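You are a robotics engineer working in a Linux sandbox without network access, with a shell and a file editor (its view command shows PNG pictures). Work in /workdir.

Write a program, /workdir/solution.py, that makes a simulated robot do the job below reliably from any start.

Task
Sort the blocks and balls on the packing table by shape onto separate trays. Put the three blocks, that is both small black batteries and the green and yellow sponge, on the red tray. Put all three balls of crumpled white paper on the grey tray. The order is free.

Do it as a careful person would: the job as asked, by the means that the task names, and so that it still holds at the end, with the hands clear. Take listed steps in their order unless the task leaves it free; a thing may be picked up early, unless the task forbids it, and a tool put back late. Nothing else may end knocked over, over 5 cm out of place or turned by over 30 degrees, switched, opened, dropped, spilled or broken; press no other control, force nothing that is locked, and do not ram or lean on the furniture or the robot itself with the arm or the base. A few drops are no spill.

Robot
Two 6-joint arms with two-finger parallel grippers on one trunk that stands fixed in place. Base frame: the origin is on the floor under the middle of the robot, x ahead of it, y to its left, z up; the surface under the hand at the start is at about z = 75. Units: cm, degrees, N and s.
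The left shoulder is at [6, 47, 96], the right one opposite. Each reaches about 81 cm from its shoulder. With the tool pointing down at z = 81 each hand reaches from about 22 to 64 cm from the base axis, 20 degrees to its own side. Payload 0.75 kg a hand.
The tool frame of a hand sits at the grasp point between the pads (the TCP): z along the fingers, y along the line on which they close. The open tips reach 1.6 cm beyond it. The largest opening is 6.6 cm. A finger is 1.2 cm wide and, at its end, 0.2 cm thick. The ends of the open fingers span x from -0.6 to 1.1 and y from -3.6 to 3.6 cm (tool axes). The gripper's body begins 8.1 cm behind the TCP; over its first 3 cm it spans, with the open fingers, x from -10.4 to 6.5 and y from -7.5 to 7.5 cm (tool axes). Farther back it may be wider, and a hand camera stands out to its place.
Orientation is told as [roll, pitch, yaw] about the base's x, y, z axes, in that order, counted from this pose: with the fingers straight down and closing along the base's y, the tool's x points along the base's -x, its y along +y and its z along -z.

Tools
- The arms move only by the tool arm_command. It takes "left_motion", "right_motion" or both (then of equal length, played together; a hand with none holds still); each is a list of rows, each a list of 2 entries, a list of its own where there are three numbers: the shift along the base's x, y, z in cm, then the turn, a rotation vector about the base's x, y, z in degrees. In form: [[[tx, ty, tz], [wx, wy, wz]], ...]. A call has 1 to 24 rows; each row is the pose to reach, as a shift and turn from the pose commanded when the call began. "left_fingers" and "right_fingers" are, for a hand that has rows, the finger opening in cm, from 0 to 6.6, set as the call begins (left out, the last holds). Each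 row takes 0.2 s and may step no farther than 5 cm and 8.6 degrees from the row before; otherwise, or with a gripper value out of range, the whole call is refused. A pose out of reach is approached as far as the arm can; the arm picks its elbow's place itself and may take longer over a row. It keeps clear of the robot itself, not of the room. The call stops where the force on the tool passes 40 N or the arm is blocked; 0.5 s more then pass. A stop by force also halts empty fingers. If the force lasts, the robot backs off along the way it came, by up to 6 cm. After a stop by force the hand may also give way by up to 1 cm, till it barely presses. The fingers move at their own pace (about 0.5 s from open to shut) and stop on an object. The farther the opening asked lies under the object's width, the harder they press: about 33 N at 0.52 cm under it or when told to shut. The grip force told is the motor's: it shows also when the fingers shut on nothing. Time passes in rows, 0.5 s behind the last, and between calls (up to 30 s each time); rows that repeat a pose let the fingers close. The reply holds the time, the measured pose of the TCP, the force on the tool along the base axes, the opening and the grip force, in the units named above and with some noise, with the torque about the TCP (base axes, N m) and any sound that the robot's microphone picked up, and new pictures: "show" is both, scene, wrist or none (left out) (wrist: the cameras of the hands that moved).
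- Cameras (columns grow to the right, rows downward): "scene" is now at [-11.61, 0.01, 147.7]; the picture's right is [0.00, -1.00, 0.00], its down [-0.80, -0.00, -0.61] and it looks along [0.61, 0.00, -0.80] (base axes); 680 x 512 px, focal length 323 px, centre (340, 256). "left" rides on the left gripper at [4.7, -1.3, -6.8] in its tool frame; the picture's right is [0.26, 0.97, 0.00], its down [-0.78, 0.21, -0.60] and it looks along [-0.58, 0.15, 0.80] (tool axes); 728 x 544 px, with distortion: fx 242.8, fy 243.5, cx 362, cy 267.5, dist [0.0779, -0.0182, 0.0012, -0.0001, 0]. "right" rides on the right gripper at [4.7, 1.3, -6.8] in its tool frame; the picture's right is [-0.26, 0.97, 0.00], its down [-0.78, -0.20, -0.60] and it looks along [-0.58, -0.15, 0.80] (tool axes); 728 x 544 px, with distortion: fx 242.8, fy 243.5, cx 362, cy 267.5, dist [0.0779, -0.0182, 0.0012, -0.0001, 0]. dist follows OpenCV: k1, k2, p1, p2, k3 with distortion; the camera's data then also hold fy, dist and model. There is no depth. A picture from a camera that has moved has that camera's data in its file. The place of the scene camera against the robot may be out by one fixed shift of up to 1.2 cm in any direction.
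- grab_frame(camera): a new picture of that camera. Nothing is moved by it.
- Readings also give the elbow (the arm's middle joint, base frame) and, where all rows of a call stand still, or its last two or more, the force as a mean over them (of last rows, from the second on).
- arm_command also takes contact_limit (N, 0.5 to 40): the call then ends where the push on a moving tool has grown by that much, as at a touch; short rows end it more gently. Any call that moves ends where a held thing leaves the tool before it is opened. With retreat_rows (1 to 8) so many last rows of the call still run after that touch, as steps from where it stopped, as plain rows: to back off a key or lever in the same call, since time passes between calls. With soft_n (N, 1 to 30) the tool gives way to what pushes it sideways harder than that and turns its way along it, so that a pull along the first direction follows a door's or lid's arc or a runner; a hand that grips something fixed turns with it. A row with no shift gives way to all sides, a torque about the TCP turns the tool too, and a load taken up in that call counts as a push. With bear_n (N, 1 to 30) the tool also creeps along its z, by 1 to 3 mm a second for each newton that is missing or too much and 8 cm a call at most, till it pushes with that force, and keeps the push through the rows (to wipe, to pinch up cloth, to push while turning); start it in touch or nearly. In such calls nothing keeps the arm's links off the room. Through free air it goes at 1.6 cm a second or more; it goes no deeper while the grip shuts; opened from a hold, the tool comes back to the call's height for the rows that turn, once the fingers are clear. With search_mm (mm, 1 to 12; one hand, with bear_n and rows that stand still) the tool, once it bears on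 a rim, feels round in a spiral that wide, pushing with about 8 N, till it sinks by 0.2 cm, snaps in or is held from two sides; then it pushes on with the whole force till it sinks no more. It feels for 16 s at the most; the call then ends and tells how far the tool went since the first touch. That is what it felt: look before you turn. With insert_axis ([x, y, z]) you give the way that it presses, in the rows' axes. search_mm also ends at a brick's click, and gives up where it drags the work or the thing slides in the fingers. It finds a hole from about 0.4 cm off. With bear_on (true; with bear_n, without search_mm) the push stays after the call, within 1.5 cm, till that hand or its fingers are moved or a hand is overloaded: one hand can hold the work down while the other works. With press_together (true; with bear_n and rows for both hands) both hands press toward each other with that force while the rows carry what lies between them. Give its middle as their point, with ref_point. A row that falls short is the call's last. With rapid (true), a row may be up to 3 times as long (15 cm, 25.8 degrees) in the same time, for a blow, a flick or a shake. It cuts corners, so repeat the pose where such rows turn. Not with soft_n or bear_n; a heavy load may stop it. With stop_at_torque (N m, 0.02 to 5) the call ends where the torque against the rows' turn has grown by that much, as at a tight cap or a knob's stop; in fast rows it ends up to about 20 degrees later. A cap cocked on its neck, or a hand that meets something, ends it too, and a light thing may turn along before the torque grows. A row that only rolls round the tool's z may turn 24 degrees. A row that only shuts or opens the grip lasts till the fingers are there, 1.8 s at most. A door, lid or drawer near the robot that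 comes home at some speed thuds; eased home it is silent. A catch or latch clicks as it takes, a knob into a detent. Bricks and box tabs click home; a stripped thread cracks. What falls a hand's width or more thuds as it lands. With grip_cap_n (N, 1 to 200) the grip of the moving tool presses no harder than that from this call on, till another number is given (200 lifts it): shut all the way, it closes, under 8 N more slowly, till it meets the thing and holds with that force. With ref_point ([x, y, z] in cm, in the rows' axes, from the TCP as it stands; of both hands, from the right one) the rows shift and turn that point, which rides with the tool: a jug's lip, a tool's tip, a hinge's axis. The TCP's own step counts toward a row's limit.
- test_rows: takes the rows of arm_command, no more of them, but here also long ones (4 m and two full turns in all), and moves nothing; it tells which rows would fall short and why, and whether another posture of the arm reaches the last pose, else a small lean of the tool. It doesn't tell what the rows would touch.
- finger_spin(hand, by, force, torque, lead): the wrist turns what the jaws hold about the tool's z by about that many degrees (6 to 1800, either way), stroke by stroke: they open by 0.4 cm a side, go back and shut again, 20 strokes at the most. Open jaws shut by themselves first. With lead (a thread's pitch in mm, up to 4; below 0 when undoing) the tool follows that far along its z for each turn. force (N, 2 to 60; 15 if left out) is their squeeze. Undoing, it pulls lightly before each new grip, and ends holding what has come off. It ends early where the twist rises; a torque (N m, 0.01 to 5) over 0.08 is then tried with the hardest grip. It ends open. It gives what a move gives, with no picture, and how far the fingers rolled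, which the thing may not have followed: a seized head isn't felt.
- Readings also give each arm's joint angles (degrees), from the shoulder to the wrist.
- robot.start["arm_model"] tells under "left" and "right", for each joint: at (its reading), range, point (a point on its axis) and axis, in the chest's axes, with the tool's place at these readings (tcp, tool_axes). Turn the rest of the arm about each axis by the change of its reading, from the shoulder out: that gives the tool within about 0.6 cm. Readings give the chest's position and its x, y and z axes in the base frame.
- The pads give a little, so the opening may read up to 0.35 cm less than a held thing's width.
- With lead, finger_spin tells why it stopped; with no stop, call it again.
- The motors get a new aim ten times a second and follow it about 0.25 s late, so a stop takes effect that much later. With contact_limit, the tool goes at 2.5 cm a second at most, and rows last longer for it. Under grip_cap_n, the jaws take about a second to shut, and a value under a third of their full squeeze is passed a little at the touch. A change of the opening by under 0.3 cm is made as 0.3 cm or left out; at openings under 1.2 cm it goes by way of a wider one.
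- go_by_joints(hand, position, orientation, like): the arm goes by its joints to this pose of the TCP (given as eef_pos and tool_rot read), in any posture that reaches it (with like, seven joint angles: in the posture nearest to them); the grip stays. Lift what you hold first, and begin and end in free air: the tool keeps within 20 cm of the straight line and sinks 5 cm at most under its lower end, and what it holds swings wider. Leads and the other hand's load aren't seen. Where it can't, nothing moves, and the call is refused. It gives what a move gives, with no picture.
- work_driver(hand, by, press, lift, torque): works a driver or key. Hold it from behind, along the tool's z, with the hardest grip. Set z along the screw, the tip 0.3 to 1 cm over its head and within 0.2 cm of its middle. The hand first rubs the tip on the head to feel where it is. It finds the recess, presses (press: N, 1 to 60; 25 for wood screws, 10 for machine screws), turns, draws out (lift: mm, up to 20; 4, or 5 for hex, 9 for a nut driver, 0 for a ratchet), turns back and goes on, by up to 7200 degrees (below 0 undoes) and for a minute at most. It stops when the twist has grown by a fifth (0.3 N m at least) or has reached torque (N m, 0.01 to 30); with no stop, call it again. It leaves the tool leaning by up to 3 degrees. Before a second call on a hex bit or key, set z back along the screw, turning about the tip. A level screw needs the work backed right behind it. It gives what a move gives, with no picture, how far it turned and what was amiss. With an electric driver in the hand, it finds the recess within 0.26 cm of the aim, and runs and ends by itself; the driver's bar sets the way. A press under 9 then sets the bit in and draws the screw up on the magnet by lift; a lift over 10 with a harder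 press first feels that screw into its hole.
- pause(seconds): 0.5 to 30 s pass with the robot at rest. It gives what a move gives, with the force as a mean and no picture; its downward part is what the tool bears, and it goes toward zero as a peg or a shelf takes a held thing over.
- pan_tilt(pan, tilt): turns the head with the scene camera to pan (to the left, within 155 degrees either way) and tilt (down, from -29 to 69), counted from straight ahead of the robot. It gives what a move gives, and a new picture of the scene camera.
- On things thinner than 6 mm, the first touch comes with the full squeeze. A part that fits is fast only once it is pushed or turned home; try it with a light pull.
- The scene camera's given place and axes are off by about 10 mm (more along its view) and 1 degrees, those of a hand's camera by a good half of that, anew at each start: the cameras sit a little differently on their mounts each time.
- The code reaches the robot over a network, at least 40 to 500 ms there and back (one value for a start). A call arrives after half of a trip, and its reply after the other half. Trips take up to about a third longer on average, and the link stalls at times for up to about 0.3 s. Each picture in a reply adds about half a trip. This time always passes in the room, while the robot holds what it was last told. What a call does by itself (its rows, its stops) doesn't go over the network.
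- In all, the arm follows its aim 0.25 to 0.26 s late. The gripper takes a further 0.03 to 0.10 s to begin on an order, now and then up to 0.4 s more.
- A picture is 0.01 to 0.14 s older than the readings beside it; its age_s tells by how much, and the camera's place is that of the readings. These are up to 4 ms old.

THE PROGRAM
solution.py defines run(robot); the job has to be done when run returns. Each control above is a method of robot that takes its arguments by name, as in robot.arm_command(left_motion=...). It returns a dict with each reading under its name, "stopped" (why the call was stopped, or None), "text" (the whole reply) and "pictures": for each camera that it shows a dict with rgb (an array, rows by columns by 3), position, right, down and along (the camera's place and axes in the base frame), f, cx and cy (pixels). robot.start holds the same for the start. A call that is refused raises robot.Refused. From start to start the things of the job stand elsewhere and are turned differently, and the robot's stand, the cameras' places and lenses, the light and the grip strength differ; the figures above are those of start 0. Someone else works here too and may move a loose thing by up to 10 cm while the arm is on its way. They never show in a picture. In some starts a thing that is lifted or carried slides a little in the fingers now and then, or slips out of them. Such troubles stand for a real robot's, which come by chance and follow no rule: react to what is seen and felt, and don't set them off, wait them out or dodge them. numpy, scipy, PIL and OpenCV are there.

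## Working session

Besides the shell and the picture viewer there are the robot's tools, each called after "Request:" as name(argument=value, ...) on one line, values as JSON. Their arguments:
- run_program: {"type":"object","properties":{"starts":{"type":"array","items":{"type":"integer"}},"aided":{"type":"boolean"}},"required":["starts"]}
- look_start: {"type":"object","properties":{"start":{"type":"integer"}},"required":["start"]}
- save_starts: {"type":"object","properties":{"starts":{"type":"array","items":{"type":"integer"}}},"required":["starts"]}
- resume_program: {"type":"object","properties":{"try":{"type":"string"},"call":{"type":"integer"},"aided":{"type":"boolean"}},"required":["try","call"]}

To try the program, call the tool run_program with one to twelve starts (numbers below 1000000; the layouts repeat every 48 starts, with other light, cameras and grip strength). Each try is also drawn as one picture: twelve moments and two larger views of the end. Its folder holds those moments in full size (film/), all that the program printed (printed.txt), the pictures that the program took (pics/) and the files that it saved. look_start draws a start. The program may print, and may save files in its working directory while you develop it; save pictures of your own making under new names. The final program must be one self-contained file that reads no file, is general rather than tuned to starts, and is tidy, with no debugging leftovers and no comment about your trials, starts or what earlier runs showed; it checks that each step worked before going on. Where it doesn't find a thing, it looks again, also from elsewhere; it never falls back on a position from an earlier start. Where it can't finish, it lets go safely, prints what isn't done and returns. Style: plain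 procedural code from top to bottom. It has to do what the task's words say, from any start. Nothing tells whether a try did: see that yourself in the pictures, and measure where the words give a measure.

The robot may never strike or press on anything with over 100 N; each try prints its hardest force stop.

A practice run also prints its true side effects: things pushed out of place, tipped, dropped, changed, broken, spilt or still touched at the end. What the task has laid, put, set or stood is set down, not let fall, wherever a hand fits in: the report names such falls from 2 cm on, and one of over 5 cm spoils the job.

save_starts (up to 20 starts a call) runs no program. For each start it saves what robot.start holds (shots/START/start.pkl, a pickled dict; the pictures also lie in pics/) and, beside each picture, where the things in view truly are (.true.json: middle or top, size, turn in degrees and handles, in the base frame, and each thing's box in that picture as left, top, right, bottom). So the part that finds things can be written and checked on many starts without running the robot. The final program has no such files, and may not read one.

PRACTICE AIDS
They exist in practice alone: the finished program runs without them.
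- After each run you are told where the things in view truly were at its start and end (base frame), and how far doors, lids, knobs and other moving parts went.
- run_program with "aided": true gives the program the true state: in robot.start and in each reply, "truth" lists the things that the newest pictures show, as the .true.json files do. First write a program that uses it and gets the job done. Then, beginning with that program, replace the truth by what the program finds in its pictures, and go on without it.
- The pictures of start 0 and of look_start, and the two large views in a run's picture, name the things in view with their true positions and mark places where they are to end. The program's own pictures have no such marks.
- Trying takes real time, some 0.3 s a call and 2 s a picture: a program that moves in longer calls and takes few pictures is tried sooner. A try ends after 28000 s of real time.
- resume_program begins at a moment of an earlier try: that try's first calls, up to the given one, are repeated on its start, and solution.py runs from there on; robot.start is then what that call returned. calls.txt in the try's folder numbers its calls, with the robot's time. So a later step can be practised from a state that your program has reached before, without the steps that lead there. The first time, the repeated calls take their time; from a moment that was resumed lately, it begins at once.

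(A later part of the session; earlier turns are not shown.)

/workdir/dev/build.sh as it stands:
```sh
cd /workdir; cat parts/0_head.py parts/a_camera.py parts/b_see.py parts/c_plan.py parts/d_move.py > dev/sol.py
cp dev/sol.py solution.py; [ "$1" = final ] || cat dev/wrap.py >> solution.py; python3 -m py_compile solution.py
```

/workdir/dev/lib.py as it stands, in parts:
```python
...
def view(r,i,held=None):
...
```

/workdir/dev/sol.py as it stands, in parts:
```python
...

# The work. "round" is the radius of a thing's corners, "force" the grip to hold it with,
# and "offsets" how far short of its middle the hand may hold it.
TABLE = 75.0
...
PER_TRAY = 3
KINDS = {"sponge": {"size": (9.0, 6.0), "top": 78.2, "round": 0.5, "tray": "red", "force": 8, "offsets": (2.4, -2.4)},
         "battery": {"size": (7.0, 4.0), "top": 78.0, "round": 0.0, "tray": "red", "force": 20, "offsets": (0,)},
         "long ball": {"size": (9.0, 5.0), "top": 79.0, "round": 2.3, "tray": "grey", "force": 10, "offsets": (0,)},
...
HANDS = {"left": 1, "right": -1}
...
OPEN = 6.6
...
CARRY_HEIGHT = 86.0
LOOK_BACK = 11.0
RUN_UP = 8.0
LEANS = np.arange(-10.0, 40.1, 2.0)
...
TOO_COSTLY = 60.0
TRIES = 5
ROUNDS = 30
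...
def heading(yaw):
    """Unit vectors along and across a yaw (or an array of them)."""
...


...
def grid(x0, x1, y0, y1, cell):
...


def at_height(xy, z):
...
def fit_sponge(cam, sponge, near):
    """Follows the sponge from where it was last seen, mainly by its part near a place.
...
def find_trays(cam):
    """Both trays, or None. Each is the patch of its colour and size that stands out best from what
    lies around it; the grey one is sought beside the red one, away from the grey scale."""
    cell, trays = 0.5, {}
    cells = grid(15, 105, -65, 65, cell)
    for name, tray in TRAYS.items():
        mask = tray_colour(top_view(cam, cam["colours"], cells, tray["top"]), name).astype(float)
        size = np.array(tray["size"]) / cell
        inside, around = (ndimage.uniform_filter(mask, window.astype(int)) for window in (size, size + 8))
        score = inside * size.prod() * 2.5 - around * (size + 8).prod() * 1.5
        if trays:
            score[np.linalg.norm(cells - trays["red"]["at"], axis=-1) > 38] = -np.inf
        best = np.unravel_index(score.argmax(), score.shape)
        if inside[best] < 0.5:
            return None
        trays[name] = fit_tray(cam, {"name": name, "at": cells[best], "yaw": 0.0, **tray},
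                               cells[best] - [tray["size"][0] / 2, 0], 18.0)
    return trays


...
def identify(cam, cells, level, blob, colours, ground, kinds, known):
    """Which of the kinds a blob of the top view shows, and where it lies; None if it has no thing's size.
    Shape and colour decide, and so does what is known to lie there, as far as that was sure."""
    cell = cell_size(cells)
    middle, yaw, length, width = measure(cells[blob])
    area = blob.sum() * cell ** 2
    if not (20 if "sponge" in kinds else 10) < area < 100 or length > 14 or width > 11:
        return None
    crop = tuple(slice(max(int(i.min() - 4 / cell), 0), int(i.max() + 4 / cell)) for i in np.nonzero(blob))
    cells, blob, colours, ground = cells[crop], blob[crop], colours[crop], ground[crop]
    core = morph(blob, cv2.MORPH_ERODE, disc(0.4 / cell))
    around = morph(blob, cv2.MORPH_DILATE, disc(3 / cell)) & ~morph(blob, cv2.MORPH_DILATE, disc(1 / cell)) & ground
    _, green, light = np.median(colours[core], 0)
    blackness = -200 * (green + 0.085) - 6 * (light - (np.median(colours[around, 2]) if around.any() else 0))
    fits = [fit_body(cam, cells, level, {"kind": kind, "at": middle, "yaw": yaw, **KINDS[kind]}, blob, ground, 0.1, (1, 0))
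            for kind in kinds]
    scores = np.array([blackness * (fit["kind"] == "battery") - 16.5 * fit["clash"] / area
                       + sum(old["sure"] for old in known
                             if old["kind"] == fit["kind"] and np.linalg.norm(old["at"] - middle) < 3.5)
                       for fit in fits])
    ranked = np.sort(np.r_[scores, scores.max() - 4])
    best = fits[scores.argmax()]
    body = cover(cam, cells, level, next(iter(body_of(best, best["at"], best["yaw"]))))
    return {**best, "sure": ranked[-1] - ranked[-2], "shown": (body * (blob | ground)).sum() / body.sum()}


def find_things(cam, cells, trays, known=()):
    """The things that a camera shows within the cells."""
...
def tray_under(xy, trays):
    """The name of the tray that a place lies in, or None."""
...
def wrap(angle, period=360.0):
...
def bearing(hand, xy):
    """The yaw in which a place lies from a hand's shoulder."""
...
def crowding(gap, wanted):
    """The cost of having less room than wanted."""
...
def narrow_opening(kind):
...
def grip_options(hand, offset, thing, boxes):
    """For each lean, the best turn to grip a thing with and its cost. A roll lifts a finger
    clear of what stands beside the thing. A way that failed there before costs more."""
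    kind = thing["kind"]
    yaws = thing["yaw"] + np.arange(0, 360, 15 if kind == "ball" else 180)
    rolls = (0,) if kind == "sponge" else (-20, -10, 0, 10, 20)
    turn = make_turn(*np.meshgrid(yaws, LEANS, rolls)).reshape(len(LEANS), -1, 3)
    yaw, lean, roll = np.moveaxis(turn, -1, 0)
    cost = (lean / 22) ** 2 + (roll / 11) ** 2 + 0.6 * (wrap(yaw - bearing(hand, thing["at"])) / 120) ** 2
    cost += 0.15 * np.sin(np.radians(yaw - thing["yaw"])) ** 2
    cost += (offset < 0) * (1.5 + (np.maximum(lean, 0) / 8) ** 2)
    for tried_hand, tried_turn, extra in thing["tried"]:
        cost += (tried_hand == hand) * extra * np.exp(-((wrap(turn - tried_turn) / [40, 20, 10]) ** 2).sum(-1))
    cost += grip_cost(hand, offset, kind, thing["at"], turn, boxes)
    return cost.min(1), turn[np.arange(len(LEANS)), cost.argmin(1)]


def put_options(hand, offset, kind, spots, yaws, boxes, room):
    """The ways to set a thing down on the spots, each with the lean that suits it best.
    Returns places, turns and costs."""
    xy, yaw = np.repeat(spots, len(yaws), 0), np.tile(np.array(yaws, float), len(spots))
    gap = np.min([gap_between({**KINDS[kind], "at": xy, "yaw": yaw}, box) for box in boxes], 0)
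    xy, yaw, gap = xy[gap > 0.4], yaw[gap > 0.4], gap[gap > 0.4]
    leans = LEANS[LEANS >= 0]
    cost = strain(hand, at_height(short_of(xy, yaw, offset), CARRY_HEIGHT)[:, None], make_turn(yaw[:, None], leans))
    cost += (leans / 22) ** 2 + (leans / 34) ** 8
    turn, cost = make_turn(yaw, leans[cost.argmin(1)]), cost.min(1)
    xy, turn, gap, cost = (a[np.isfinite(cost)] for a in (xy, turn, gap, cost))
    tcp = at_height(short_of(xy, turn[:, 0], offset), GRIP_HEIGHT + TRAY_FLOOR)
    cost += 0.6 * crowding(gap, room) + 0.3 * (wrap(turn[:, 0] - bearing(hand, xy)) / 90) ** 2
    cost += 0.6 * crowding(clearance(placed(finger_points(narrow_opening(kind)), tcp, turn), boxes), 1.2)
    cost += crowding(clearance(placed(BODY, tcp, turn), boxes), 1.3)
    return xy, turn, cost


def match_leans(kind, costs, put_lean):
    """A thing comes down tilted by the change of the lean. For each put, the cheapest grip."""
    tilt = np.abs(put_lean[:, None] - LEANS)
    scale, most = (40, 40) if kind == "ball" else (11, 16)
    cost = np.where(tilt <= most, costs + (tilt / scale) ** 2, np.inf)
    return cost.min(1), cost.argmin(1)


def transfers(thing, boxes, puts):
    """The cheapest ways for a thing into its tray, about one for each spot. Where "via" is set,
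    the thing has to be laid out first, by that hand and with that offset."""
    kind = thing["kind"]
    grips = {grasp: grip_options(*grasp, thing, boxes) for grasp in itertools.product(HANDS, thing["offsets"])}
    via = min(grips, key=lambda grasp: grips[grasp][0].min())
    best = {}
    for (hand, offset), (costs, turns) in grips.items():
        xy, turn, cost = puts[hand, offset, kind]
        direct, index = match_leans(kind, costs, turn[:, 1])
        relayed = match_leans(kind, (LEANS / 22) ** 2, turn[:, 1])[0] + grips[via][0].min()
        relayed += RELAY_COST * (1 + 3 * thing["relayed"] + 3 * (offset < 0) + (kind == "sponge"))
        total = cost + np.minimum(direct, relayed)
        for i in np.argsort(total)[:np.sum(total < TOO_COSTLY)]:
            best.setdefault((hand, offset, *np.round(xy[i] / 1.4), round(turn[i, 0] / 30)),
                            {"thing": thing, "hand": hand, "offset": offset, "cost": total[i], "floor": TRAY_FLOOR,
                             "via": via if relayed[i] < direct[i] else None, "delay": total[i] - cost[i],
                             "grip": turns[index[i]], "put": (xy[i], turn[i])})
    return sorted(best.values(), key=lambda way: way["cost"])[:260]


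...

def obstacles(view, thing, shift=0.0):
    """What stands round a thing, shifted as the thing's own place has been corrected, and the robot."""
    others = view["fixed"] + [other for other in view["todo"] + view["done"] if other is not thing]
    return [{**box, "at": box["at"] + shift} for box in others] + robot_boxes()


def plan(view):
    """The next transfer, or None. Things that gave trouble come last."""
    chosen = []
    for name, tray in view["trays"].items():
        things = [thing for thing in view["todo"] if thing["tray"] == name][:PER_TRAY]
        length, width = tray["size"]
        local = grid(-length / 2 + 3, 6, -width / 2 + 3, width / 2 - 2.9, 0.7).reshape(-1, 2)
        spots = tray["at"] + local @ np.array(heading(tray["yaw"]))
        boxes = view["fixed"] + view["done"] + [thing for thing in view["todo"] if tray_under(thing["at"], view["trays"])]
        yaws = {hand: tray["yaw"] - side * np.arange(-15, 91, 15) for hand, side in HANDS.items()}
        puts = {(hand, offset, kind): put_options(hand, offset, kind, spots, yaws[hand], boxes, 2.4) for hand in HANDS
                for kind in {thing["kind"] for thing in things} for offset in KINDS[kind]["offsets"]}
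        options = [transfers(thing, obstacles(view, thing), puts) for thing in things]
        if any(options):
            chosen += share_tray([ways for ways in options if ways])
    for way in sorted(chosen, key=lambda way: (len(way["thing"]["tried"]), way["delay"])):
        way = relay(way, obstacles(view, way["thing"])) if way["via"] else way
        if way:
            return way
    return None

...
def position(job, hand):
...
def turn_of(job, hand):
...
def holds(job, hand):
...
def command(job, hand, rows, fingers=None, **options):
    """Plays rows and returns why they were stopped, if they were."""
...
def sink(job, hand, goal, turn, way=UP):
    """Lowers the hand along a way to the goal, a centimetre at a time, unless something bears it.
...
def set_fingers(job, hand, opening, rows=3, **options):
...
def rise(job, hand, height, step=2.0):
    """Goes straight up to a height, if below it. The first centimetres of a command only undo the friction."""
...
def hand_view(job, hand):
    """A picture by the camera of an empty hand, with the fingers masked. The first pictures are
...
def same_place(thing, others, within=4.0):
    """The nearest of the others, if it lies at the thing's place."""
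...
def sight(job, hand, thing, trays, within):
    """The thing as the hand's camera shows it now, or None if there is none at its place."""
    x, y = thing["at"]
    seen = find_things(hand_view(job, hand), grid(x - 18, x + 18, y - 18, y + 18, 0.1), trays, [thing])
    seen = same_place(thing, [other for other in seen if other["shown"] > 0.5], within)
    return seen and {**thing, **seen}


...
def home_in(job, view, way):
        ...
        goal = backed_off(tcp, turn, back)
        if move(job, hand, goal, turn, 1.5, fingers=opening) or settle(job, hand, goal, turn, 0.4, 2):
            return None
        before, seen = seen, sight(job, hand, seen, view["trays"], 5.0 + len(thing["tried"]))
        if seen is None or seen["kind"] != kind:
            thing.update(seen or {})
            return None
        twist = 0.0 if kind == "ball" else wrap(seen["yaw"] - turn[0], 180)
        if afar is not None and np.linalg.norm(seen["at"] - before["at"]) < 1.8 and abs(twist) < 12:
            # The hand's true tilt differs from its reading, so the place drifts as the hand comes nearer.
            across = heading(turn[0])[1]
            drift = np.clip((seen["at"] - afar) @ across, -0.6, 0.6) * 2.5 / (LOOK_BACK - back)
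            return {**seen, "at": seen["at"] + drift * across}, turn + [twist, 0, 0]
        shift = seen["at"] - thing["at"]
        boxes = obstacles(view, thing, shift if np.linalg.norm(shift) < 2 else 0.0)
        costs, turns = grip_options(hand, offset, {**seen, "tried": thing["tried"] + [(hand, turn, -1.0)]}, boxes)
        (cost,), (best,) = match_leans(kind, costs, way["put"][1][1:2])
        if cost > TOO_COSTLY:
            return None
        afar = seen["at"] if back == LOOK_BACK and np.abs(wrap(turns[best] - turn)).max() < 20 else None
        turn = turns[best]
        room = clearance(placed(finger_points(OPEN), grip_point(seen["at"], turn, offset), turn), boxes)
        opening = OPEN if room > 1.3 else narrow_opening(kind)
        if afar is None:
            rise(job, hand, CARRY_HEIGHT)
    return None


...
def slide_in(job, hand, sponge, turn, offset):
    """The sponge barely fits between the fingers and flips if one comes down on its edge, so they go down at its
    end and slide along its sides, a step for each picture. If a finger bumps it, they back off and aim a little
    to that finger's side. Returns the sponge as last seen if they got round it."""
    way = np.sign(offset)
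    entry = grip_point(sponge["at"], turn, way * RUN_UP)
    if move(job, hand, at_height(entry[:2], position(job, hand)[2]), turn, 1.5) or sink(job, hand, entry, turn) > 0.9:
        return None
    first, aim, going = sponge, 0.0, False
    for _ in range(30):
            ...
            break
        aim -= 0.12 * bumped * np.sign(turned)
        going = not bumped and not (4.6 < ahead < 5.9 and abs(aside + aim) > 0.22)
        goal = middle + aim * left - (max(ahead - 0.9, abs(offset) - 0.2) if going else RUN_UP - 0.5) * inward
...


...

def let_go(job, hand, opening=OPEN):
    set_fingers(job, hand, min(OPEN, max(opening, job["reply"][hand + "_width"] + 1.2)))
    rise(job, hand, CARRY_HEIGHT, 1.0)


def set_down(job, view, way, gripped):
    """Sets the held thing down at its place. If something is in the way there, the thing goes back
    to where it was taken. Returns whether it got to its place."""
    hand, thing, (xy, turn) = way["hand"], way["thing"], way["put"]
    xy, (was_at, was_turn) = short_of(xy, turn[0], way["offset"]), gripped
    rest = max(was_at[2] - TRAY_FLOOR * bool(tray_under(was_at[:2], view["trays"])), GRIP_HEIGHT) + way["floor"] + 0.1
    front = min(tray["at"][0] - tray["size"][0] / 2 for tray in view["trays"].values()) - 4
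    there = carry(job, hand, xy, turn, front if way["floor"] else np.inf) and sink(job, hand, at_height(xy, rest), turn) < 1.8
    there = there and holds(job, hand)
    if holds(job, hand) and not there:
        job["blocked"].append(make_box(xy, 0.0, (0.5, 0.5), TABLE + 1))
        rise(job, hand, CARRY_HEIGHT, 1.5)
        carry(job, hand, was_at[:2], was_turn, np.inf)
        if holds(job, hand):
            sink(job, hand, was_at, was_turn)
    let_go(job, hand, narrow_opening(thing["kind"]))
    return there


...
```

```bash
cd /workdir && rm -rf old3 && cp -r parts old3 && python3 - <<'EOF'
import re
def sub(f,a,b,n=1):
    s=open(f).read(); assert s.count(a)>=1,(f,a); open(f,'w').write(s.replace(a,b) if n==0 else s.replace(a,b,n))
H,B,C,D=('parts/'+x+'.py' for x in('0_head','b_see','c_plan','d_move'))
sub(H,''' "round" is the radius of a thing's corners, "force" the grip to hold it with,
# and "offsets" how far short of its middle the hand may hold it.''',''' "round" is the radius of a thing's corners, "force" the grip to hold it with.''')
sub(H,', "offsets": (2.4, -2.4)',''); sub(H,', "offsets": (0,)','',0)
sub(H,'RUN_UP = 8.0','END_GRIP, RUN_UP = 2.4, 8.0'); sub(H,'TRIES = 5','TRIES = 6')
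sub(B,'''.sum() / body.sum()}''','''.sum() / max(body.sum(), 1)}''')
sub(C,'''    cost += 0.6 * crowding(gap, room) + 0.3 * (wrap(turn[:, 0] - bearing(hand, xy)) / 90) ** 2
''','''    cost += 0.6 * crowding(gap, room) + (wrap(turn[:, 0] - bearing(hand, xy)) / (22 if kind == "sponge" else 160)) ** 2
''')
sub(C,'''def match_leans(''','''def tray_options(hand, offset, thing, view):
    """The ways to set a thing down in its tray."""
    tray = view["trays"][thing["tray"]]
    length, width = tray["size"]
    local = grid(-length / 2 + 3, 6, -width / 2 + 3, width / 2 - 2.9, 0.7).reshape(-1, 2)
    boxes = view["fixed"] + view["done"] + [other for other in view["todo"] if tray_under(other["at"], view["trays"])]
    return put_options(hand, offset, thing["kind"], tray["at"] + local @ np.array(heading(tray["yaw"])),
                       tray["yaw"] - HANDS[hand] * np.arange(-15, 91, 15), boxes, 2.4)


def match_leans(''')
s=open(C).read()
ob=s[s.index('def obstacles('):s.index('def plan(')]
s=s.replace(ob,'').replace('def transfers(',ob+'def transfers(')
open(C,'w').write(s)
sub(C,'def transfers(thing, boxes, puts):','def transfers(thing, offsets, view):')
sub(C,'''    kind = thing["kind"]
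    grips = {grasp: grip_options(*grasp, thing, boxes) for grasp in itertools.product(HANDS, thing["offsets"])}''','''    kind, boxes = thing["kind"], obstacles(view, thing)
    grips = {grasp: grip_options(*grasp, thing, boxes) for grasp in itertools.product(HANDS, offsets)}''')
sub(C,'puts[hand, offset, kind]','tray_options(hand, offset, thing, view)')
s=open(C).read()
a=s.index('def plan('); b=s.index('        if any(options):')
s=s[:a]+'''def plan(view):
    """The next transfer, or None. Things that gave trouble come last. The sponge is taken
    by an end while that can be done, all else by its middle."""
    chosen = []
    for name in view["trays"]:
        options = []
        for thing in [thing for thing in view["todo"] if thing["tray"] == name][:PER_TRAY]:
            by_end = thing["kind"] == "sponge" and len(thing["tried"]) < TRIES - 2
            options.append(by_end and transfers(thing, (END_GRIP, -END_GRIP), view) or transfers(thing, (0,), view))
'''+s[b:]
open(C,'w').write(s)

sub(D,'''    x, y = thing["at"]
    seen = find_things(hand_view(job, hand), grid(x - 18, x + 18, y - 18, y + 18, 0.1), trays, [thing])
    seen = same_place(thing, [other for other in seen if other["shown"] > 0.5], within)
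    return seen and {**thing, **seen}
''','''    cam, (x, y) = hand_view(job, hand), thing["at"]
    seen = find_things(cam, grid(x - 18, x + 18, y - 18, y + 18, 0.1), trays, [thing])
    seen = same_place(thing, [other for other in seen if other["shown"] > 0.5], within)
    if thing["kind"] == "sponge":
        guess = {**thing, **seen} if seen and seen["kind"] == "sponge" else thing
        sponge = fit_sponge(cam, guess, guess["at"])
        if sponge["covered"] > max(20, 4 * sponge["clash"]):
            return sponge
    return seen and {**thing, **seen}
''')
sub(D,'''        if afar is not None and np.linalg.norm(seen["at"] - before["at"]) < 1.8 and abs(twist) < 12:
''','''        jump = np.linalg.norm(seen["at"] - before["at"])
        if afar is not None and jump < 1.8 and abs(twist) < 12:
''')
sub(D,'''        afar = seen["at"] if back == LOOK_BACK and np.abs(wrap(turns[best] - turn)).max() < 20 else None
        turn = turns[best]
''','''        if np.abs(wrap(turns[best] - turn)).max() > 20 or (afar is not None and jump > 3):
            afar = None
            rise(job, hand, CARRY_HEIGHT)
        elif afar is None:
            afar = seen["at"]
        turn = turns[best]
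''')
sub(D,'''        if afar is None:
            rise(job, hand, CARRY_HEIGHT)
    return None
''','''    return None
''')
sub(D,'at_height(entry[:2], position(job, hand)[2]), turn, 1.5)','at_height(entry[:2], position(job, hand)[2] + 1), turn, 1.5)')
sub(D,'''    end and slide along its sides, a step for each picture. If a finger bumps it, they back off and aim a little
    to that finger's side. Returns the sponge as last seen if they got round it."""''','''    end and slide along its sides, a step for each picture. If a finger bumps its end, they back off and aim a little
    to that finger's side; if it drags between them, a pinch lines it up. Returns it as last seen if they got round it."""''')
sub(D,'''        aim -= 0.12 * bumped * np.sign(turned)
''','''        if bumped and ahead < 4.5:
            set_fingers(job, hand, 5.4)
            set_fingers(job, hand, OPEN)
            going = False
            continue
        aim -= 0.12 * bumped * np.sign(turned)
''')
sub(D,'''def let_go(job, hand, opening=OPEN):
    set_fingers(job, hand, min(OPEN, max(opening, job["reply"][hand + "_width"] + 1.2)))
    rise(job, hand, CARRY_HEIGHT, 1.0)
''','''def let_go(job, hand, opening=OPEN):
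    set_fingers(job, hand, min(OPEN, max(opening, job["reply"][hand + "_width"] + 1.2)))
    rise(job, hand, CARRY_HEIGHT, 1.0)


def leave_sponge(job, hand):
    """The hand slips sideways as it starts to rise, which would jam the sponge between the open fingers.
    So they open only once it has started. A jam shows when they shut again above the sponge."""
    rest, turn = position(job, hand), turn_of(job, hand)
    for _ in range(3):
        low = position(job, hand)[2]
        for _ in range(8):
            if position(job, hand)[2] > low + 0.15:
                break
            command(job, hand, [[[0, 0, 0.7], [0, 0, 0]]])
        set_fingers(job, hand, OPEN)
        rise(job, hand, rest[2] + 3.6, 1.0)
        set_fingers(job, hand, 0.0, 6)
        if not holds(job, hand):
            return
        sink(job, hand, rest, turn)
''')
sub(D,'''    let_go(job, hand, narrow_opening(thing["kind"]))
    return there''','''    if thing["kind"] == "sponge" and holds(job, hand):
        leave_sponge(job, hand)
    let_go(job, hand, narrow_opening(thing["kind"]))
    return there''')
EOF
sh dev/build.sh && python3 dev/t4.py 4 10 30
```

```text
4 lonL 115,10,-10>14 c3 f0.7 g2.3 | batR 52,22,0>28 c5 f4.4 g1.9 | batL -53,24,0>30 c5 f1.7 g1.9 | spoR -77,32,0>40 c14 f7.1 g1.8 16s
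10 batR 66,22,0>28 c5 f5.1 g1.9 | batL 88,24,0>30 c5 f2.2 g1.9 | spoR 24,32,0>40 c14 f2.6 g1.8 20s
30 batL -10,24,0>30 c7 f2.6 g1.8 | batR 75,24,0>30 c5 f7.0 g1.9 | spoR* 15,0,0>0 c2 f4.9 g16.0 | spoL -38,30,0>38 c11 f3.9 g2.0 19s
```

Request:
run_program(starts=[4,30,9,14,17,27], aided=true)

```text
start 4: the program ran to its end; ended at 675 s after 474 calls; force stops 0; side effects: sponge tipped; picture: runs/019_start4/film.png
truly, at the start (base frame, cm): printer battery middle [33.8, -16.2, 76.5], turned 10.0 degrees; red tray top [65.0, 0.0, 75.3], turned -90.0 degrees; printer battery middle [40.9, 8.3, 76.5], turned -11.0 degrees; sponge middle [39.7, -31.2, 76.6]; crumpled wrapper middle [46.5, 24.8, 77.0], turned -94.0 degrees; grey tray top [63.0, 21.5, 75.4], turned -90.0 degrees; paper ball middle [28.8, 3.3, 77.2], turned -174.0 degrees; paper ball middle [43.5, 46.2, 77.2], turned -78.0 degrees; mailer box left flap middle [65.7, -15.4, 80.8], turned to 180.1 degrees (shut 0.0, open 180.0); green pass sticker middle [55.0, 35.1, 75.1], turned -90.0 degrees; red tray middle [65.0, 0.0, 77.5], turned -90.0 degrees; grey tray middle [63.0, 21.5, 76.5], turned -90.0 degrees; green pass sticker middle [60.0, 35.5, 75.1], turned -80.0 degrees; sticker sheet middle [60.0, 35.5, 75.0], turned -86.0 degrees; long wrapped lamp middle [65.6, -22.3, 77.4], turned -89.0 degrees; short wrapped lamp middle [64.3, -27.3, 77.4], turned -88.0 degrees
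truly, at the end (base frame, cm): printer battery middle [53.7, -3.4, 76.9], turned -92.0 degrees; printer battery middle [53.1, 5.0, 76.9], turned -1.0 degrees; sponge middle [65.7, 1.1, 78.7]; crumpled wrapper middle [57.8, 18.8, 77.4], turned 166.0 degrees; grey tray top [63.0, 21.5, 75.4], turned -90.0 degrees; paper ball middle [65.2, 24.9, 77.7], turned -167.0 degrees; paper ball middle [56.6, 26.1, 77.7], turned -141.0 degrees; green pass sticker middle [55.0, 35.1, 75.1], turned -90.0 degrees; mailer box right flap middle [66.7, -42.4, 82.6], turned to 152.0 degrees (shut 0.0, open 180.0); parcel scale middle [64.5, 56.5, 75.9], turned -90.0 degrees; green pass sticker middle [60.0, 35.5, 75.1], turned -80.0 degrees; sticker sheet middle [60.0, 35.5, 75.0], turned -86.0 degrees
truly, parts that move: mailer box left flap turns from 0 (shut) to 180 (open) degrees: 180.1 at the start, 180.1 to 180.1 on the way, 180.1 at the end; mailer box right flap turns from 0 (shut) to 180 (open) degrees: 152 at the start, 152 to 152 on the way, 152 at the end; parcel scale tare button slides from 0 (shut) to 2 (open) mm: -0 at the start, -0 to -0 on the way, -0 at the end
Done: the blocks are on the red tray, the balls on the grey tray.

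start 30: the program ran to its end; ended at 558 s after 359 calls; force stops 0; side effects: sponge tipped; picture: runs/019_start30/film.png
truly, at the start (base frame, cm): printer battery middle [32.4, -3.5, 76.5], turned -136.0 degrees; red tray top [65.0, 0.0, 75.3], turned -90.0 degrees; printer battery middle [45.4, 18.5, 76.5], turned 44.0 degrees; sponge middle [44.1, -28.3, 76.6]; crumpled wrapper middle [28.8, 27.7, 77.0], turned -176.0 degrees; grey tray top [63.0, 21.5, 75.4], turned -90.0 degrees; paper ball middle [32.1, 15.4, 77.2], turned 41.0 degrees; paper ball middle [29.5, 37.2, 77.2], turned 15.0 degrees; green pass sticker middle [55.0, 35.1, 75.1], turned -90.0 degrees; parcel scale tare button middle [53.8, 49.0, 76.9], slid to -0.0 (shut 0.0, open 0.2); green pass sticker middle [60.0, 35.5, 75.1], turned -80.0 degrees; sticker sheet middle [60.0, 35.5, 75.0], turned -86.0 degrees; grey tray middle [63.0, 21.5, 76.5], turned -90.0 degrees; green pass sticker middle [65.0, 35.8, 75.1], turned -70.0 degrees; parcel scale middle [64.5, 56.5, 75.9], turned -90.0 degrees
truly, at the end (base frame, cm): printer battery middle [55.2, -1.4, 76.9], turned 104.0 degrees; red tray top [64.7, 2.3, 75.3], turned -89.0 degrees; printer battery middle [54.6, 6.0, 76.9], turned 6.0 degrees; sponge middle [67.3, 6.6, 78.7]; crumpled wrapper middle [58.7, 20.2, 77.4], turned 167.0 degrees; grey tray top [63.0, 23.3, 75.4], turned -89.0 degrees; paper ball middle [66.7, 27.2, 77.7], turned 42.0 degrees; paper ball middle [57.2, 28.6, 77.7], turned -16.0 degrees; green pass sticker middle [55.0, 35.2, 75.1], turned -90.0 degrees; mailer box right flap middle [66.7, -42.4, 82.6], turned to 152.0 degrees (shut 0.0, open 180.0); parcel scale middle [64.5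, 56.5, 75.9], turned -90.0 degrees; green pass sticker middle [60.0, 35.6, 75.1], turned -80.0 degrees; sticker sheet middle [60.0, 35.6, 75.0], turned -86.0 degrees
truly, parts that move: parcel scale tare button slides from 0 (shut) to 2 (open) mm: -0 at the start, -0 to -0 on the way, -0 at the end; mailer box right flap turns from 0 (shut) to 180 (open) degrees: 152 at the start, 152 to 152 on the way, 152 at the end; mailer box left flap turns from 0 (shut) to 180 (open) degrees: 180.1 at the start, 180.1 to 180.1 on the way, 180.1 at the end
Done: the blocks are on the red tray, the balls on the grey tray.

start 9: the program ran to its end; ended at 525 s after 364 calls; force stops 0; side effects: none; picture: runs/019_start9/film.png
truly, at the start (base frame, cm): printer battery middle [45.8, -26.9, 76.5], turned 44.0 degrees; red tray top [60.0, -10.0, 75.3], turned -90.0 degrees; printer battery middle [25.7, 6.8, 76.5], turned -93.0 degrees; sponge middle [25.6, -28.5, 76.6]; crumpled wrapper middle [38.6, 15.4, 77.0], turned 130.0 degrees; grey tray top [58.0, 11.5, 75.4], turned -90.0 degrees; paper ball middle [28.4, -0.7, 77.2], turned -171.0 degrees; paper ball middle [30.8, 33.4, 77.2], turned -133.0 degrees; red tray middle [60.0, -10.0, 77.5], turned -90.0 degrees; mailer box left flap middle [60.7, -25.4, 80.8], turned to 180.1 degrees (shut 0.0, open 180.0); green pass sticker middle [50.0, 25.1, 75.1], turned -90.0 degrees; green pass sticker middle [55.0, 25.5, 75.1], turned -80.0 degrees; sticker sheet middle [55.0, 25.5, 75.0], turned -86.0 degrees; grey tray middle [58.0, 11.5, 76.5], turned -90.0 degrees; long wrapped lamp middle [60.6, -32.3, 77.4], turned -89.0 degrees; green pass sticker middle [60.0, 25.8, 75.1], turned -70.0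 degrees
truly, at the end (base frame, cm): printer battery middle [51.0, -4.3, 76.9], turned 122.0 degrees; red tray top [60.0, -10.0, 75.3], turned -90.0 degrees; printer battery middle [51.1, -13.9, 76.9], turned -58.0 degrees; sponge middle [61.9, -8.0, 77.0]; crumpled wrapper middle [62.4, 17.4, 77.4], turned 144.0 degrees; grey tray top [58.2, 12.1, 75.4], turned -88.0 degrees; paper ball middle [52.3, 17.4, 77.7], turned -179.0 degrees; paper ball middle [53.1, 9.7, 77.7], turned -149.0 degrees; mailer box right flap middle [61.7, -52.4, 82.6], turned to 152.0 degrees (shut 0.0, open 180.0); parcel scale middle [59.5, 46.5, 75.9], turned -90.0 degrees; long wrapped lamp middle [61.8, -46.2, 77.4], turned -88.0 degrees; long wrapped lamp middle [61.1, -41.5, 77.4], turned -88.0 degrees; short wrapped lamp middle [59.3, -37.3, 77.4], turned -88.0 degrees; mailer box middle [60.9, -39.2, 78.0], turned -88.0 degrees; green pass sticker middle [50.0, 25.1, 75.1], turned -90.0 degrees; long wrapped lamp middle [60.6, -32.3, 77.4], turned -89.0 degrees
truly, parts that move: mailer box left flap turns from 0 (shut) to 180 (open) degrees: 180.1 at the start, 180.1 to 180.1 on the way, 180.1 at the end; mailer box right flap turns from 0 (shut) to 180 (open) degrees: 152 at the start, 152 to 152 on the way, 152 at the end; parcel scale tare button slides from 0 (shut) to 2 (open) mm: -0 at the start, -0 to -0 on the way, -0 at the end; mailer box lid turns from 0 (shut) to 180 (open) degrees: 180.4 at the start, 180.4 to 180.4 on the way, 180.4 at the end
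Done: the blocks are on the red tray, the balls on the grey tray.

start 14: the program ran to its end; ended at 434 s after 232 calls; force stops 0; side effects: none; picture: runs/019_start14/film.png
truly, at the start (base frame, cm): printer battery middle [28.8, -22.8, 76.5], turned -35.0 degrees; red tray top [58.5, -13.4, 75.3], turned 98.0 degrees; printer battery middle [39.5, 6.3, 76.5], turned 14.0 degrees; sponge middle [45.2, -38.4, 76.6]; crumpled wrapper middle [26.4, 9.8, 77.0], turned -165.0 degrees; grey tray top [58.0, 11.5, 75.4], turned -90.0 degrees; paper ball middle [28.3, -8.4, 77.2], turned -145.0 degrees; paper ball middle [40.0, 31.0, 77.2], turned 96.0 degrees; mailer box left flap middle [60.7, -25.4, 80.8], turned to 180.1 degrees (shut 0.0, open 180.0); red tray middle [58.5, -13.4, 77.5], turned 98.0 degrees; long wrapped lamp middle [60.6, -32.3, 77.4], turned -89.0 degrees; short wrapped lamp middle [59.3, -37.3, 77.4], turned -88.0 degrees; mailer box middle [60.9, -39.2, 78.0], turned -88.0 degrees; green pass sticker middle [50.0, 25.1, 75.1], turned -90.0 degrees; long wrapped lamp middle [61.1, -41.5, 77.4], turned -88.0 degrees; grey tray middle [58.0, 11.5, 76.5], turned -90.0 degrees
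truly, at the end (base frame, cm): printer battery middle [48.3, -17.8, 76.9], turned -3.0 degrees; red tray top [58.5, -13.5, 75.3], turned 97.0 degrees; printer battery middle [51.1, -9.1, 76.9], turned -63.0 degrees; sponge middle [56.4, -14.4, 77.0]; crumpled wrapper middle [53.3, 8.5, 77.4], turned -24.0 degrees; grey tray top [58.0, 11.5, 75.4], turned -90.0 degrees; paper ball middle [60.9, 15.9, 77.7], turned -84.0 degrees; paper ball middle [52.3, 16.5, 77.7], turned 46.0 degrees; parcel scale tare button middle [48.8, 39.0, 76.9], slid to -0.0 (shut 0.0, open 0.2); mailer box right flap middle [63.0, -53.6, 82.6], turned to 152.3 degrees (shut 0.0, open 180.0); parcel scale middle [59.5, 46.5, 75.9], turned -90.0 degrees; short wrapped lamp middle [59.8, -38.4, 77.4], turned -85.0 degrees; long wrapped lamp middle [62.7, -47.1, 77.4], turned -85.0 degrees; long wrapped lamp middle [61.8, -42.5, 77.4], turned -85.0 degrees; mailer box middle [61.6, -40.3, 78.0], turned -85.0 degrees; long wrapped lamp middle [60.8, -33.3, 77.4], turned -87.0 degrees
truly, parts that move: mailer box left flap turns from 0 (shut) to 180 (open) degrees: 180.1 at the start, 180.1 to 188.1 on the way, 186.2 at the end; parcel scale tare button slides from 0 (shut) to 2 (open) mm: -0 at the start, -0 to -0 on the way, -0 at the end; mailer box right flap turns from 0 (shut) to 180 (open) degrees: 152 at the start, 152 to 152.3 on the way, 152.3 at the end
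Done: the blocks are on the red tray, the balls on the grey tray.

start 17: the program ran to its end; ended at 412 s after 290 calls; force stops 0; side effects: none; picture: runs/019_start17/film.png
truly, at the start (base frame, cm): printer battery middle [22.9, -19.6, 76.5], turned 142.0 degrees; red tray top [60.0, -15.0, 75.3], turned -90.0 degrees; printer battery middle [37.9, -0.3, 76.5], turned -94.0 degrees; sponge middle [25.5, -41.1, 76.6]; crumpled wrapper middle [31.2, 9.6, 77.0], turned 63.0 degrees; grey tray top [58.0, 6.5, 75.4], turned -90.0 degrees; paper ball middle [29.1, -2.5, 77.2], turned -102.0 degrees; paper ball middle [27.9, 21.3, 77.2], turned 52.0 degrees; green pass sticker middle [50.0, 20.1, 75.1], turned -90.0 degrees; mailer box left flap middle [60.7, -30.4, 80.8], turned to 180.1 degrees (shut 0.0, open 180.0); green pass sticker middle [55.0, 20.5, 75.1], turned -80.0 degrees; sticker sheet middle [55.0, 20.5, 75.0], turned -86.0 degrees; grey tray middle [58.0, 6.5, 76.5], turned -90.0 degrees; red tray middle [60.0, -15.0, 77.5], turned -90.0 degrees; parcel scale tare button middle [48.8, 34.0, 76.9], slid to -0.0 (shut 0.0, open 0.2); green pass sticker middle [60.0, 20.8, 75.1], turned -70.0 degrees
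truly, at the end (base frame, cm): printer battery middle [61.6, -19.0, 76.9], turned 86.0 degrees; red tray top [60.0, -15.0, 75.3], turned -90.0 degrees; printer battery middle [50.4, -9.8, 76.9], turned -66.0 degrees; sponge middle [49.9, -17.8, 77.0]; crumpled wrapper middle [62.0, 2.9, 77.4], turned 145.0 degrees; grey tray top [58.0, 6.5, 75.4], turned -90.0 degrees; paper ball middle [53.4, 2.2, 77.7], turned -117.0 degrees; paper ball middle [63.5, 11.0, 77.3], turned 29.0 degrees; mailer box right flap middle [61.7, -57.4, 82.6], turned to 152.0 degrees (shut 0.0, open 180.0); short wrapped lamp middle [59.3, -42.3, 77.4], turned -88.0 degrees; long wrapped lamp middle [61.1, -46.5, 77.4], turned -88.0 degrees; long wrapped lamp middle [61.8, -51.2, 77.4], turned -88.0 degrees; mailer box middle [60.9, -44.2, 78.0], turned -88.0 degrees; long wrapped lamp middle [60.6, -37.3, 77.4], turned -89.0 degrees; parcel scale middle [59.5, 41.5, 75.9], turned -90.0 degrees; mailer box left flap middle [60.7, -30.4, 80.8], turned to 180.1 degrees (shut 0.0, open 180.0)
truly, parts that move: mailer box left flap turns from 0 (shut) to 180 (open) degrees: 180.1 at the start, 180.1 to 180.1 on the way, 180.1 at the end; parcel scale tare button slides from 0 (shut) to 2 (open) mm: -0 at the start, -0 to -0 on the way, -0 at the end; mailer box right flap turns from 0 (shut) to 180 (open) degrees: 152 at the start, 152 to 152 on the way, 152 at the end; mailer box lid turns from 0 (shut) to 180 (open) degrees: 180.4 at the start, 180.4 to 180.4 on the way, 180.4 at the end
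Done: the blocks are on the red tray, the balls on the grey tray.

start 27: the program ran to its end; ended at 746 s after 432 calls; force stops 0; side effects: none; picture: runs/019_start27/film.png
truly, at the start (base frame, cm): printer battery middle [28.5, -21.8, 76.5], turned -13.0 degrees; red tray top [65.0, -10.0, 75.3], turned -90.0 degrees; printer battery middle [46.5, 7.2, 76.5], turned 162.0 degrees; sponge middle [40.4, -32.0, 76.6]; crumpled wrapper middle [33.3, 13.1, 77.0], turned -87.0 degrees; grey tray top [63.0, 11.5, 75.4], turned -90.0 degrees; paper ball middle [39.1, -1.2, 77.2], turned 172.0 degrees; paper ball middle [31.5, 31.8, 77.2], turned 43.0 degrees; mailer box left flap middle [65.7, -25.4, 80.8], turned to 180.1 degrees (shut 0.0, open 180.0); red tray middle [65.0, -10.0, 77.5], turned -90.0 degrees; green pass sticker middle [55.0, 25.1, 75.1], turned -90.0 degrees; long wrapped lamp middle [65.6, -32.3, 77.4], turned -89.0 degrees; green pass sticker middle [60.0, 25.5, 75.1], turned -80.0 degrees; sticker sheet middle [60.0, 25.5, 75.0], turned -86.0 degrees
truly, at the end (base frame, cm): printer battery middle [55.4, -15.5, 76.9], turned -102.0 degrees; red tray top [65.0, -10.0, 75.3], turned -90.0 degrees; printer battery middle [57.5, -6.7, 76.9], turned 119.0 degrees; sponge middle [27.7, 6.2, 76.6]; crumpled wrapper middle [59.2, 9.4, 77.4], turned -9.0 degrees; grey tray top [63.1, 12.4, 75.4], turned -89.0 degrees; paper ball middle [65.0, 16.8, 77.7], turned 167.0 degrees; paper ball middle [57.1, 17.0, 77.7], turned 14.0 degrees; parcel scale tare button middle [53.7, 39.1, 76.9], slid to -0.0 (shut 0.0, open 0.2); mailer box right flap middle [66.7, -52.4, 82.6], turned to 152.0 degrees (shut 0.0, open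 180.0); parcel scale middle [64.5, 46.5, 75.9], turned -90.0 degrees; long wrapped lamp middle [66.8, -46.1, 77.4], turned -88.0 degrees; short wrapped lamp middle [64.3, -37.3, 77.4], turned -88.0 degrees; long wrapped lamp middle [66.1, -41.5, 77.4], turned -88.0 degrees; mailer box middle [66.0, -39.2, 78.0], turned -88.0 degrees; green pass sticker middle [55.0, 25.2, 75.1], turned -90.0 degrees
truly, parts that move: mailer box left flap turns from 0 (shut) to 180 (open) degrees: 180.1 at the start, 180.1 to 180.1 on the way, 180.1 at the end; mailer box right flap turns from 0 (shut) to 180 (open) degrees: 152 at the start, 152 to 152 on the way, 152 at the end; parcel scale tare button slides from 0 (shut) to 2 (open) mm: -0 at the start, -0 to -0 on the way, -0 at the end
Not done: the red tray lacks 1 of its 3 things
```

```bash
cd /workdir && python3 dev/ev.py 019_start4 019_start30 019_start9 019_start14 019_start17 019_start27 | cut -c1-330
```

```text
== 019_start4
50 long ball[46.19,24.91]y79 left o0 5.3 grip [79,8,-20] put [57.4,18.8] [-14,10,0] s0.19 w3.71>3.5 s0.34 wrapper>57.8,18.8,77.4
81 ball[43.4,46.18]y37 left o0 0.1 grip [382,0,0] put [56.6,26.6] [-45,0,0] s-0.1 w4.13>3.99 s-0.2 ball>56.6,26.1,77.7
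112 ball[28.71,3.81]y-7 left o0 1 grip [323,4,0] put [64.3,25.7] [-31,18,0] s0.08 w4.06>3.78 s0.15 ball>65.2,24.9,77.7
143 battery[40.24,8.66]y77 left o0 5.8 grip [257,24,0] put [53.5,5.3] [-91,30,0] s0.01 w3.95>3.95 s0.15 battery>53.1,4.9,76.9 red>64.6,0.2,75.3
231 sponge[39.09,-29.82]y-54 right o2.4 9 grip [126,24,0] put [55.2,-3.7] [0,30,0] s-0.13 TAKE! sponge>37.7,-30.0,76.6
261 battery[33.49,-15.45]y-78 right o0 5.3 grip [102,26,0] put [53.8,-3.7] [-0,32,0] s-0.01 w3.95>3.95 s0.13 battery>53.7,-3.5,76.9
333 sponge[37.24,-28.64]y-47 right via=('right',2.4) o2.4 2.2 grip [-47,0,0] put [28,-6] [75,0,0] s-0.05 w4.72>4.69 s0.0 sponge>27.8,-6.6,76.6
356 sponge[27.47,-5.85]y73 left o2.4 8 grip [253,28,0] put [61.7,1.9] [-30,36,0] HOME_IN! TAKE!
379 sponge[27.48,-5.84]y74 left o2.4 11.1 grip [254,30,0] put [61.5,1.9] [-30,36,0] HOME_IN! TAKE!
397 sponge[27.44,-5.82]y74 left o2.4 14.3 grip [254,18,0] put [61.5,2.6] [-30,34,0] s0.07 TAKE!
406 sponge[27.46,-5.81]y73 left o2.4 14.8 grip [253,40,0] put [61.6,1.9] [-30,36,0] SIGHT! HOME_IN! TAKE!
416 sponge[27.46,-5.85]y74 left o0 20.4 grip [254,40,0] put [61.6,3.3] [-30,38,0] SIGHT! HOME_IN! TAKE!
474 sponge[27.46,-5.83]y73 left o0 22.7 grip [253,22,0] put [61.5,3.3] [-30,38,0] s0.25 w4.48>3.53 s0.3 s0.48 STOP#467stopped in row 1 (left hand): the held thing left the tool;  sponge>65.7,1.1,78.7
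== 019_start30
47 long ball[28.46,28.53]y8 left o0 0.7 grip [8,10,0] put [58.7,18.7] [-16,12,0] s0.26 w3.71>3.67 s-0.11 wrapper>58.8,18.6,77.4
78 ball[29.22,38.12]y22 left o0 0.2 grip [367,0,0] put [57.4,27] [-30,0,0] s-0.04 w3.89>3.56 s-0.07 wrapper>58.6,19.1,77.4 grey>62.9,22.0,75.4 ball>57.1,27.4,77.7
109 ball[31.68,15.97]y2 left o0 1.4 grip [332,6,0] put [65.7,26.5] [-30,22,0] s-0.04 w4.03>3.78 s0.14 ball>66.6,26.1,77.7
138 battery[31.76,-2.96]y-45 right o0 5.9 grip [135,24,0] put [54.8,-3.2] [15,30,0] s-0.17 w3.96>3.96 s0.23 battery>55.4,-3.4,76.9
170 battery[44.91,18.92]y-54 left o0 6.5 grip [-54,26,0] put [54.8,5.2] [-90,32,0] s0.02 w3.96>3.96 s-0.02 battery>55.0,4.2,76.9
230 sponge[43.79,-28.14]y40 right via=('right',2.4) o2.4 1.9 grip [40,0,0] put [28,-6] [75,0,0] s0.11 w4.61>4.61 s0.04 sponge>27.6,-7.3,76.6
243 sponge[26.9,-6.71]y74 left o2.4 14.5 grip [254,32,0] put [64.6,2.3] [-30,40,0] SIGHT! HOME_IN! TAKE!
268 sponge[26.86,-6.7]y72 left o2.4 17.1 grip [252,28,0] put [64,2.4] [-30,38,0] HOME_IN! TAKE!
278 sponge[26.88,-6.69]y72 left o2.4 19.7 grip [252,40,0] put [64.7,2.4] [-30,40,0] HOME_IN! TAKE!
295 sponge[26.87,-6.7]y72 left o2.4 21.6 grip [252,22,0] put [63.9,2.3] [-30,38,0] s0.06 TAKE!
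304 sponge[26.81,-6.67]y72 left o0 36.6 grip [252,40,0] put [63.3,5.9] [-15,40,0] SIGHT! HOME_IN! TAKE!
359 sponge[26.82,-6.69]y72 left o0 39.2 grip [252,24,0] put [63.3,5.9] [-15,40,0] s0.02 w2.48>2.48 s0.43 s0.7 battery>55.2,-1.4,76.9 battery>54.6,6.0,76.9 red>64.7,2.3,75.3 sponge>67.3,6.6,78.7 wrapper>58.7,20.2,77.4 grey>63.0,23.3,75.4 ball>66.7,27.2,77.7 ball>57.2,28.6,77.7
== 019_start9
48 ball[30.24,33.26]y38 left o0 0.5 grip [353,2,0] put [52.3,8.9] [-30,12,0] s-0.19 w3.85>3.58 s0.06 ball>52.9,9.4,77.7
81 ball[28.14,-1.16]y-1 left o0 0.6 grip [329,0,0] put [52.4,16.6] [-45,0,0] s0.03 w4.09>3.81 s0.05 ball>52.3,17.1,77.7
115 long ball[38.55,15.33]y-41 left o0 2.4 grip [-41,20,0] put [62.2,15.9] [-30,24,0] s-0.0 w3.93>3.7 s0.14 wrapper>62.4,17.4,77.4 grey>58.2,12.1,75.4 ball>53.1,9.7,77.7
149 battery[25.05,6.34]y-3 right o0 1.1 grip [-3,0,10] put [50.7,-14.2] [31,0,0] s0.03 w4.15>4.15 s0.24 battery>51.1,-13.9,76.9
218 sponge[25.68,-28.74]y-84 right o2.4 3.6 grip [96,22,0] put [61.1,-9.8] [31,24,0] s-0.08 TAKE! sponge>23.2,-25.0,76.6
334 sponge[23.34,-25.37]y-67 right o2.4 2.8 grip [113,20,0] put [61.1,-9.8] [31,24,0] s-0.08 w4.37>4.06 s-0.18 s-0.01 sponge>61.9,-8.0,77.0
364 battery[46.34,-27]y-44 right o0 22.1 grip [-44,18,20] put [50.5,-5.1] [31,16,0] s0.12 w4.41>4.23 s0.59 battery>51.0,-4.3,76.9
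== 019_start14
47 long ball[26.02,9.46]y18 left o0 1.7 grip [198,14,0] put [53.2,7.6] [-18,18,0] s-0.02 w3.82>3.61 s0.14 wrapper>53.3,8.5,77.4
77 battery[28.4,-23.51]y52 right o0 0.1 grip [52,0,0] put [48.5,-18.1] [83,0,0] s-0.05 w3.95>3.95 s0.05 battery>48.3,-17.8,76.9
107 ball[40.19,31.12]y35 left o0 0.1 grip [365,0,0] put [52.3,16.2] [-48,2,0] s-0.09 w4.33>3.99 s0.2 ball>52.3,16.5,77.7
169 sponge[45.16,-38.81]y2 right o2.4 0.3 grip [2,6,0] put [58.2,-16.8] [23,8,0] s0.02 w4.2>3.93 s-0.01 STOP#162stopped in row 1 (right hand): the held thing left the tool; sponge>56.4,-14.4,77.0
199 ball[28.16,-9.18]y62 left o0 1.8 grip [272,14,0] put [61.3,15] [-33,24,0] s-0.02 w3.97>3.57 s0.09 ball>60.9,15.9,77.7
232 battery[39.05,5.81]y-73 right o0 2.2 grip [107,14,-10] put [50.2,-9.5] [22,8,0] s-0.07 w4.22>4.22 s0.26 battery>51.1,-9.1,76.9
== 019_start17
48 ball[28.5,-2.75]y11 left o0 1.5 grip [326,6,0] put [52.2,3.2] [-46,22,0] s-0.25 w4.05>3.99 s0.5 ball>53.4,2.2,77.7
78 ball[26.83,21.3]y18 left o0 3.5 grip [333,6,0] put [59.9,12.2] [-61,26,0] s-0.02 w4.26>3.9 s0.25 ball>62.7,10.1,77.3
112 battery[36.97,-0.31]y-7 right o0 0.3 grip [-7,6,0] put [50.1,-10.3] [31,6,0] s0.02 w3.97>3.95 s0.03 battery>50.4,-9.8,76.9
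191 sponge[25.46,-41.84]y-3 right o-2.4 1.6 grip [-3,0,0] put [50.9,-18] [31,2,0] s0.02 w4.79>4.79 s0.2 sponge>49.9,-17.8,77.0
221 long ball[30.32,9.47]y64 left o0 30.7 grip [244,30,0] put [61.3,3.1] [-31,38,0] s0.08 w3.93>3.69 s0.19 wrapper>62.0,2.9,77.4 ball>63.5,11.0,77.3
227 long ball[22.3,-20.49]y47 right via=('right',0) o0 4.8 grip [47,-8,20] put [29.5,3] [120,0,0] HOME_IN! TAKE!
258 battery[22.47,-20.15]y53 right via=('right',0) o0 6.7 grip [53,-4,20] put [29.5,-6] [60,0,0] s0.06 w4.43>4.43 s0.34 battery>29.3,-4.8,76.5
290 battery[28.5,-5.02]y56 right o0 1.3 grip [56,14,0] put [60.7,-19.3] [1,18,0] s0.06 w3.95>3.95 s0.31 battery>61.6,-19.0,76.9
== 019_start27
54 long ball[33.15,13.29]y-88 left o0 3 grip [-88,20,0] put [57.9,8.5] [-17,26,0] s-0.08 w3.92>3.68 s0.18 wrapper>59.2,8.7,77.4
84 battery[28.95,-21.54]y78 right o0 2.4 grip [78,10,0] put [55,-15] [-15,12,0] s0.23 w3.96>3.96 s0.09 battery>55.4,-15.5,76.9
119 ball[39.06,-0.85]y-5 left o0 3 grip [325,8,0] put [63.8,16] [-32,28,0] s-0.07 w3.92>3.72 s0.08 wrapper>59.2,9.4,77.4 grey>63.1,12.4,75.4 ball>65.0,16.8,77.7
150 ball[31.15,31.99]y14 left o0 0.3 grip [344,2,0] put [56.9,17] [-45,10,0] s-0.05 w3.68>3.52 s-0.09 ball>57.1,17.0,77.7
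203 sponge[40.92,-31.68]y15 right via=('right',2.4) o2.4 1.6 grip [15,4,0] put [28,7.5] [90,4,0] s0.1 w4.4>4.08 s0.13 sponge>27.7,6.2,76.6
222 sponge[27.42,6.6]y-90 right o2.4 5.1 grip [90,26,0] put [65.6,-10.1] [30,32,0] s0.29 TAKE!
252 battery[45.25,7.61]y84 right o0 5.2 grip [84,28,-10] put [56.5,-6.6] [30,26,0] s-0.04 w4.24>4.16 s0.26 battery>57.5,-6.7,76.9
269 sponge[27.39,6.64]y90 right o2.4 8.6 grip [90,24,0] put [65.6,-10.8] [30,32,0] s-0.01 TAKE!
286 sponge[27.27,6.63]y90 right o2.4 11.1 grip [90,38,0] put [65.5,-10.8] [30,32,0] s0.02 TAKE!
305 sponge[27.26,6.62]y90 right o2.4 13.1 grip [90,40,0] put [65.6,-10.8] [30,32,0] s-0.02 TAKE!
328 sponge[27.42,6.7]y90 right o0 16.1 grip [90,40,0] put [65.6,-10.8] [30,36,0] HOME_IN! TAKE!
354 sponge[27.35,6.71]y89 right o0 19 grip [89,40,0] put [65.6,-10.8] [30,36,0] HOME_IN! TAKE!
396 SEARCH battery[30.04,-10.24]y55 right o0 7.7 grip [55,18,0] put [64.9,-11.5] [30,34,0] SIGHT! HOME_IN! TAKE!
```

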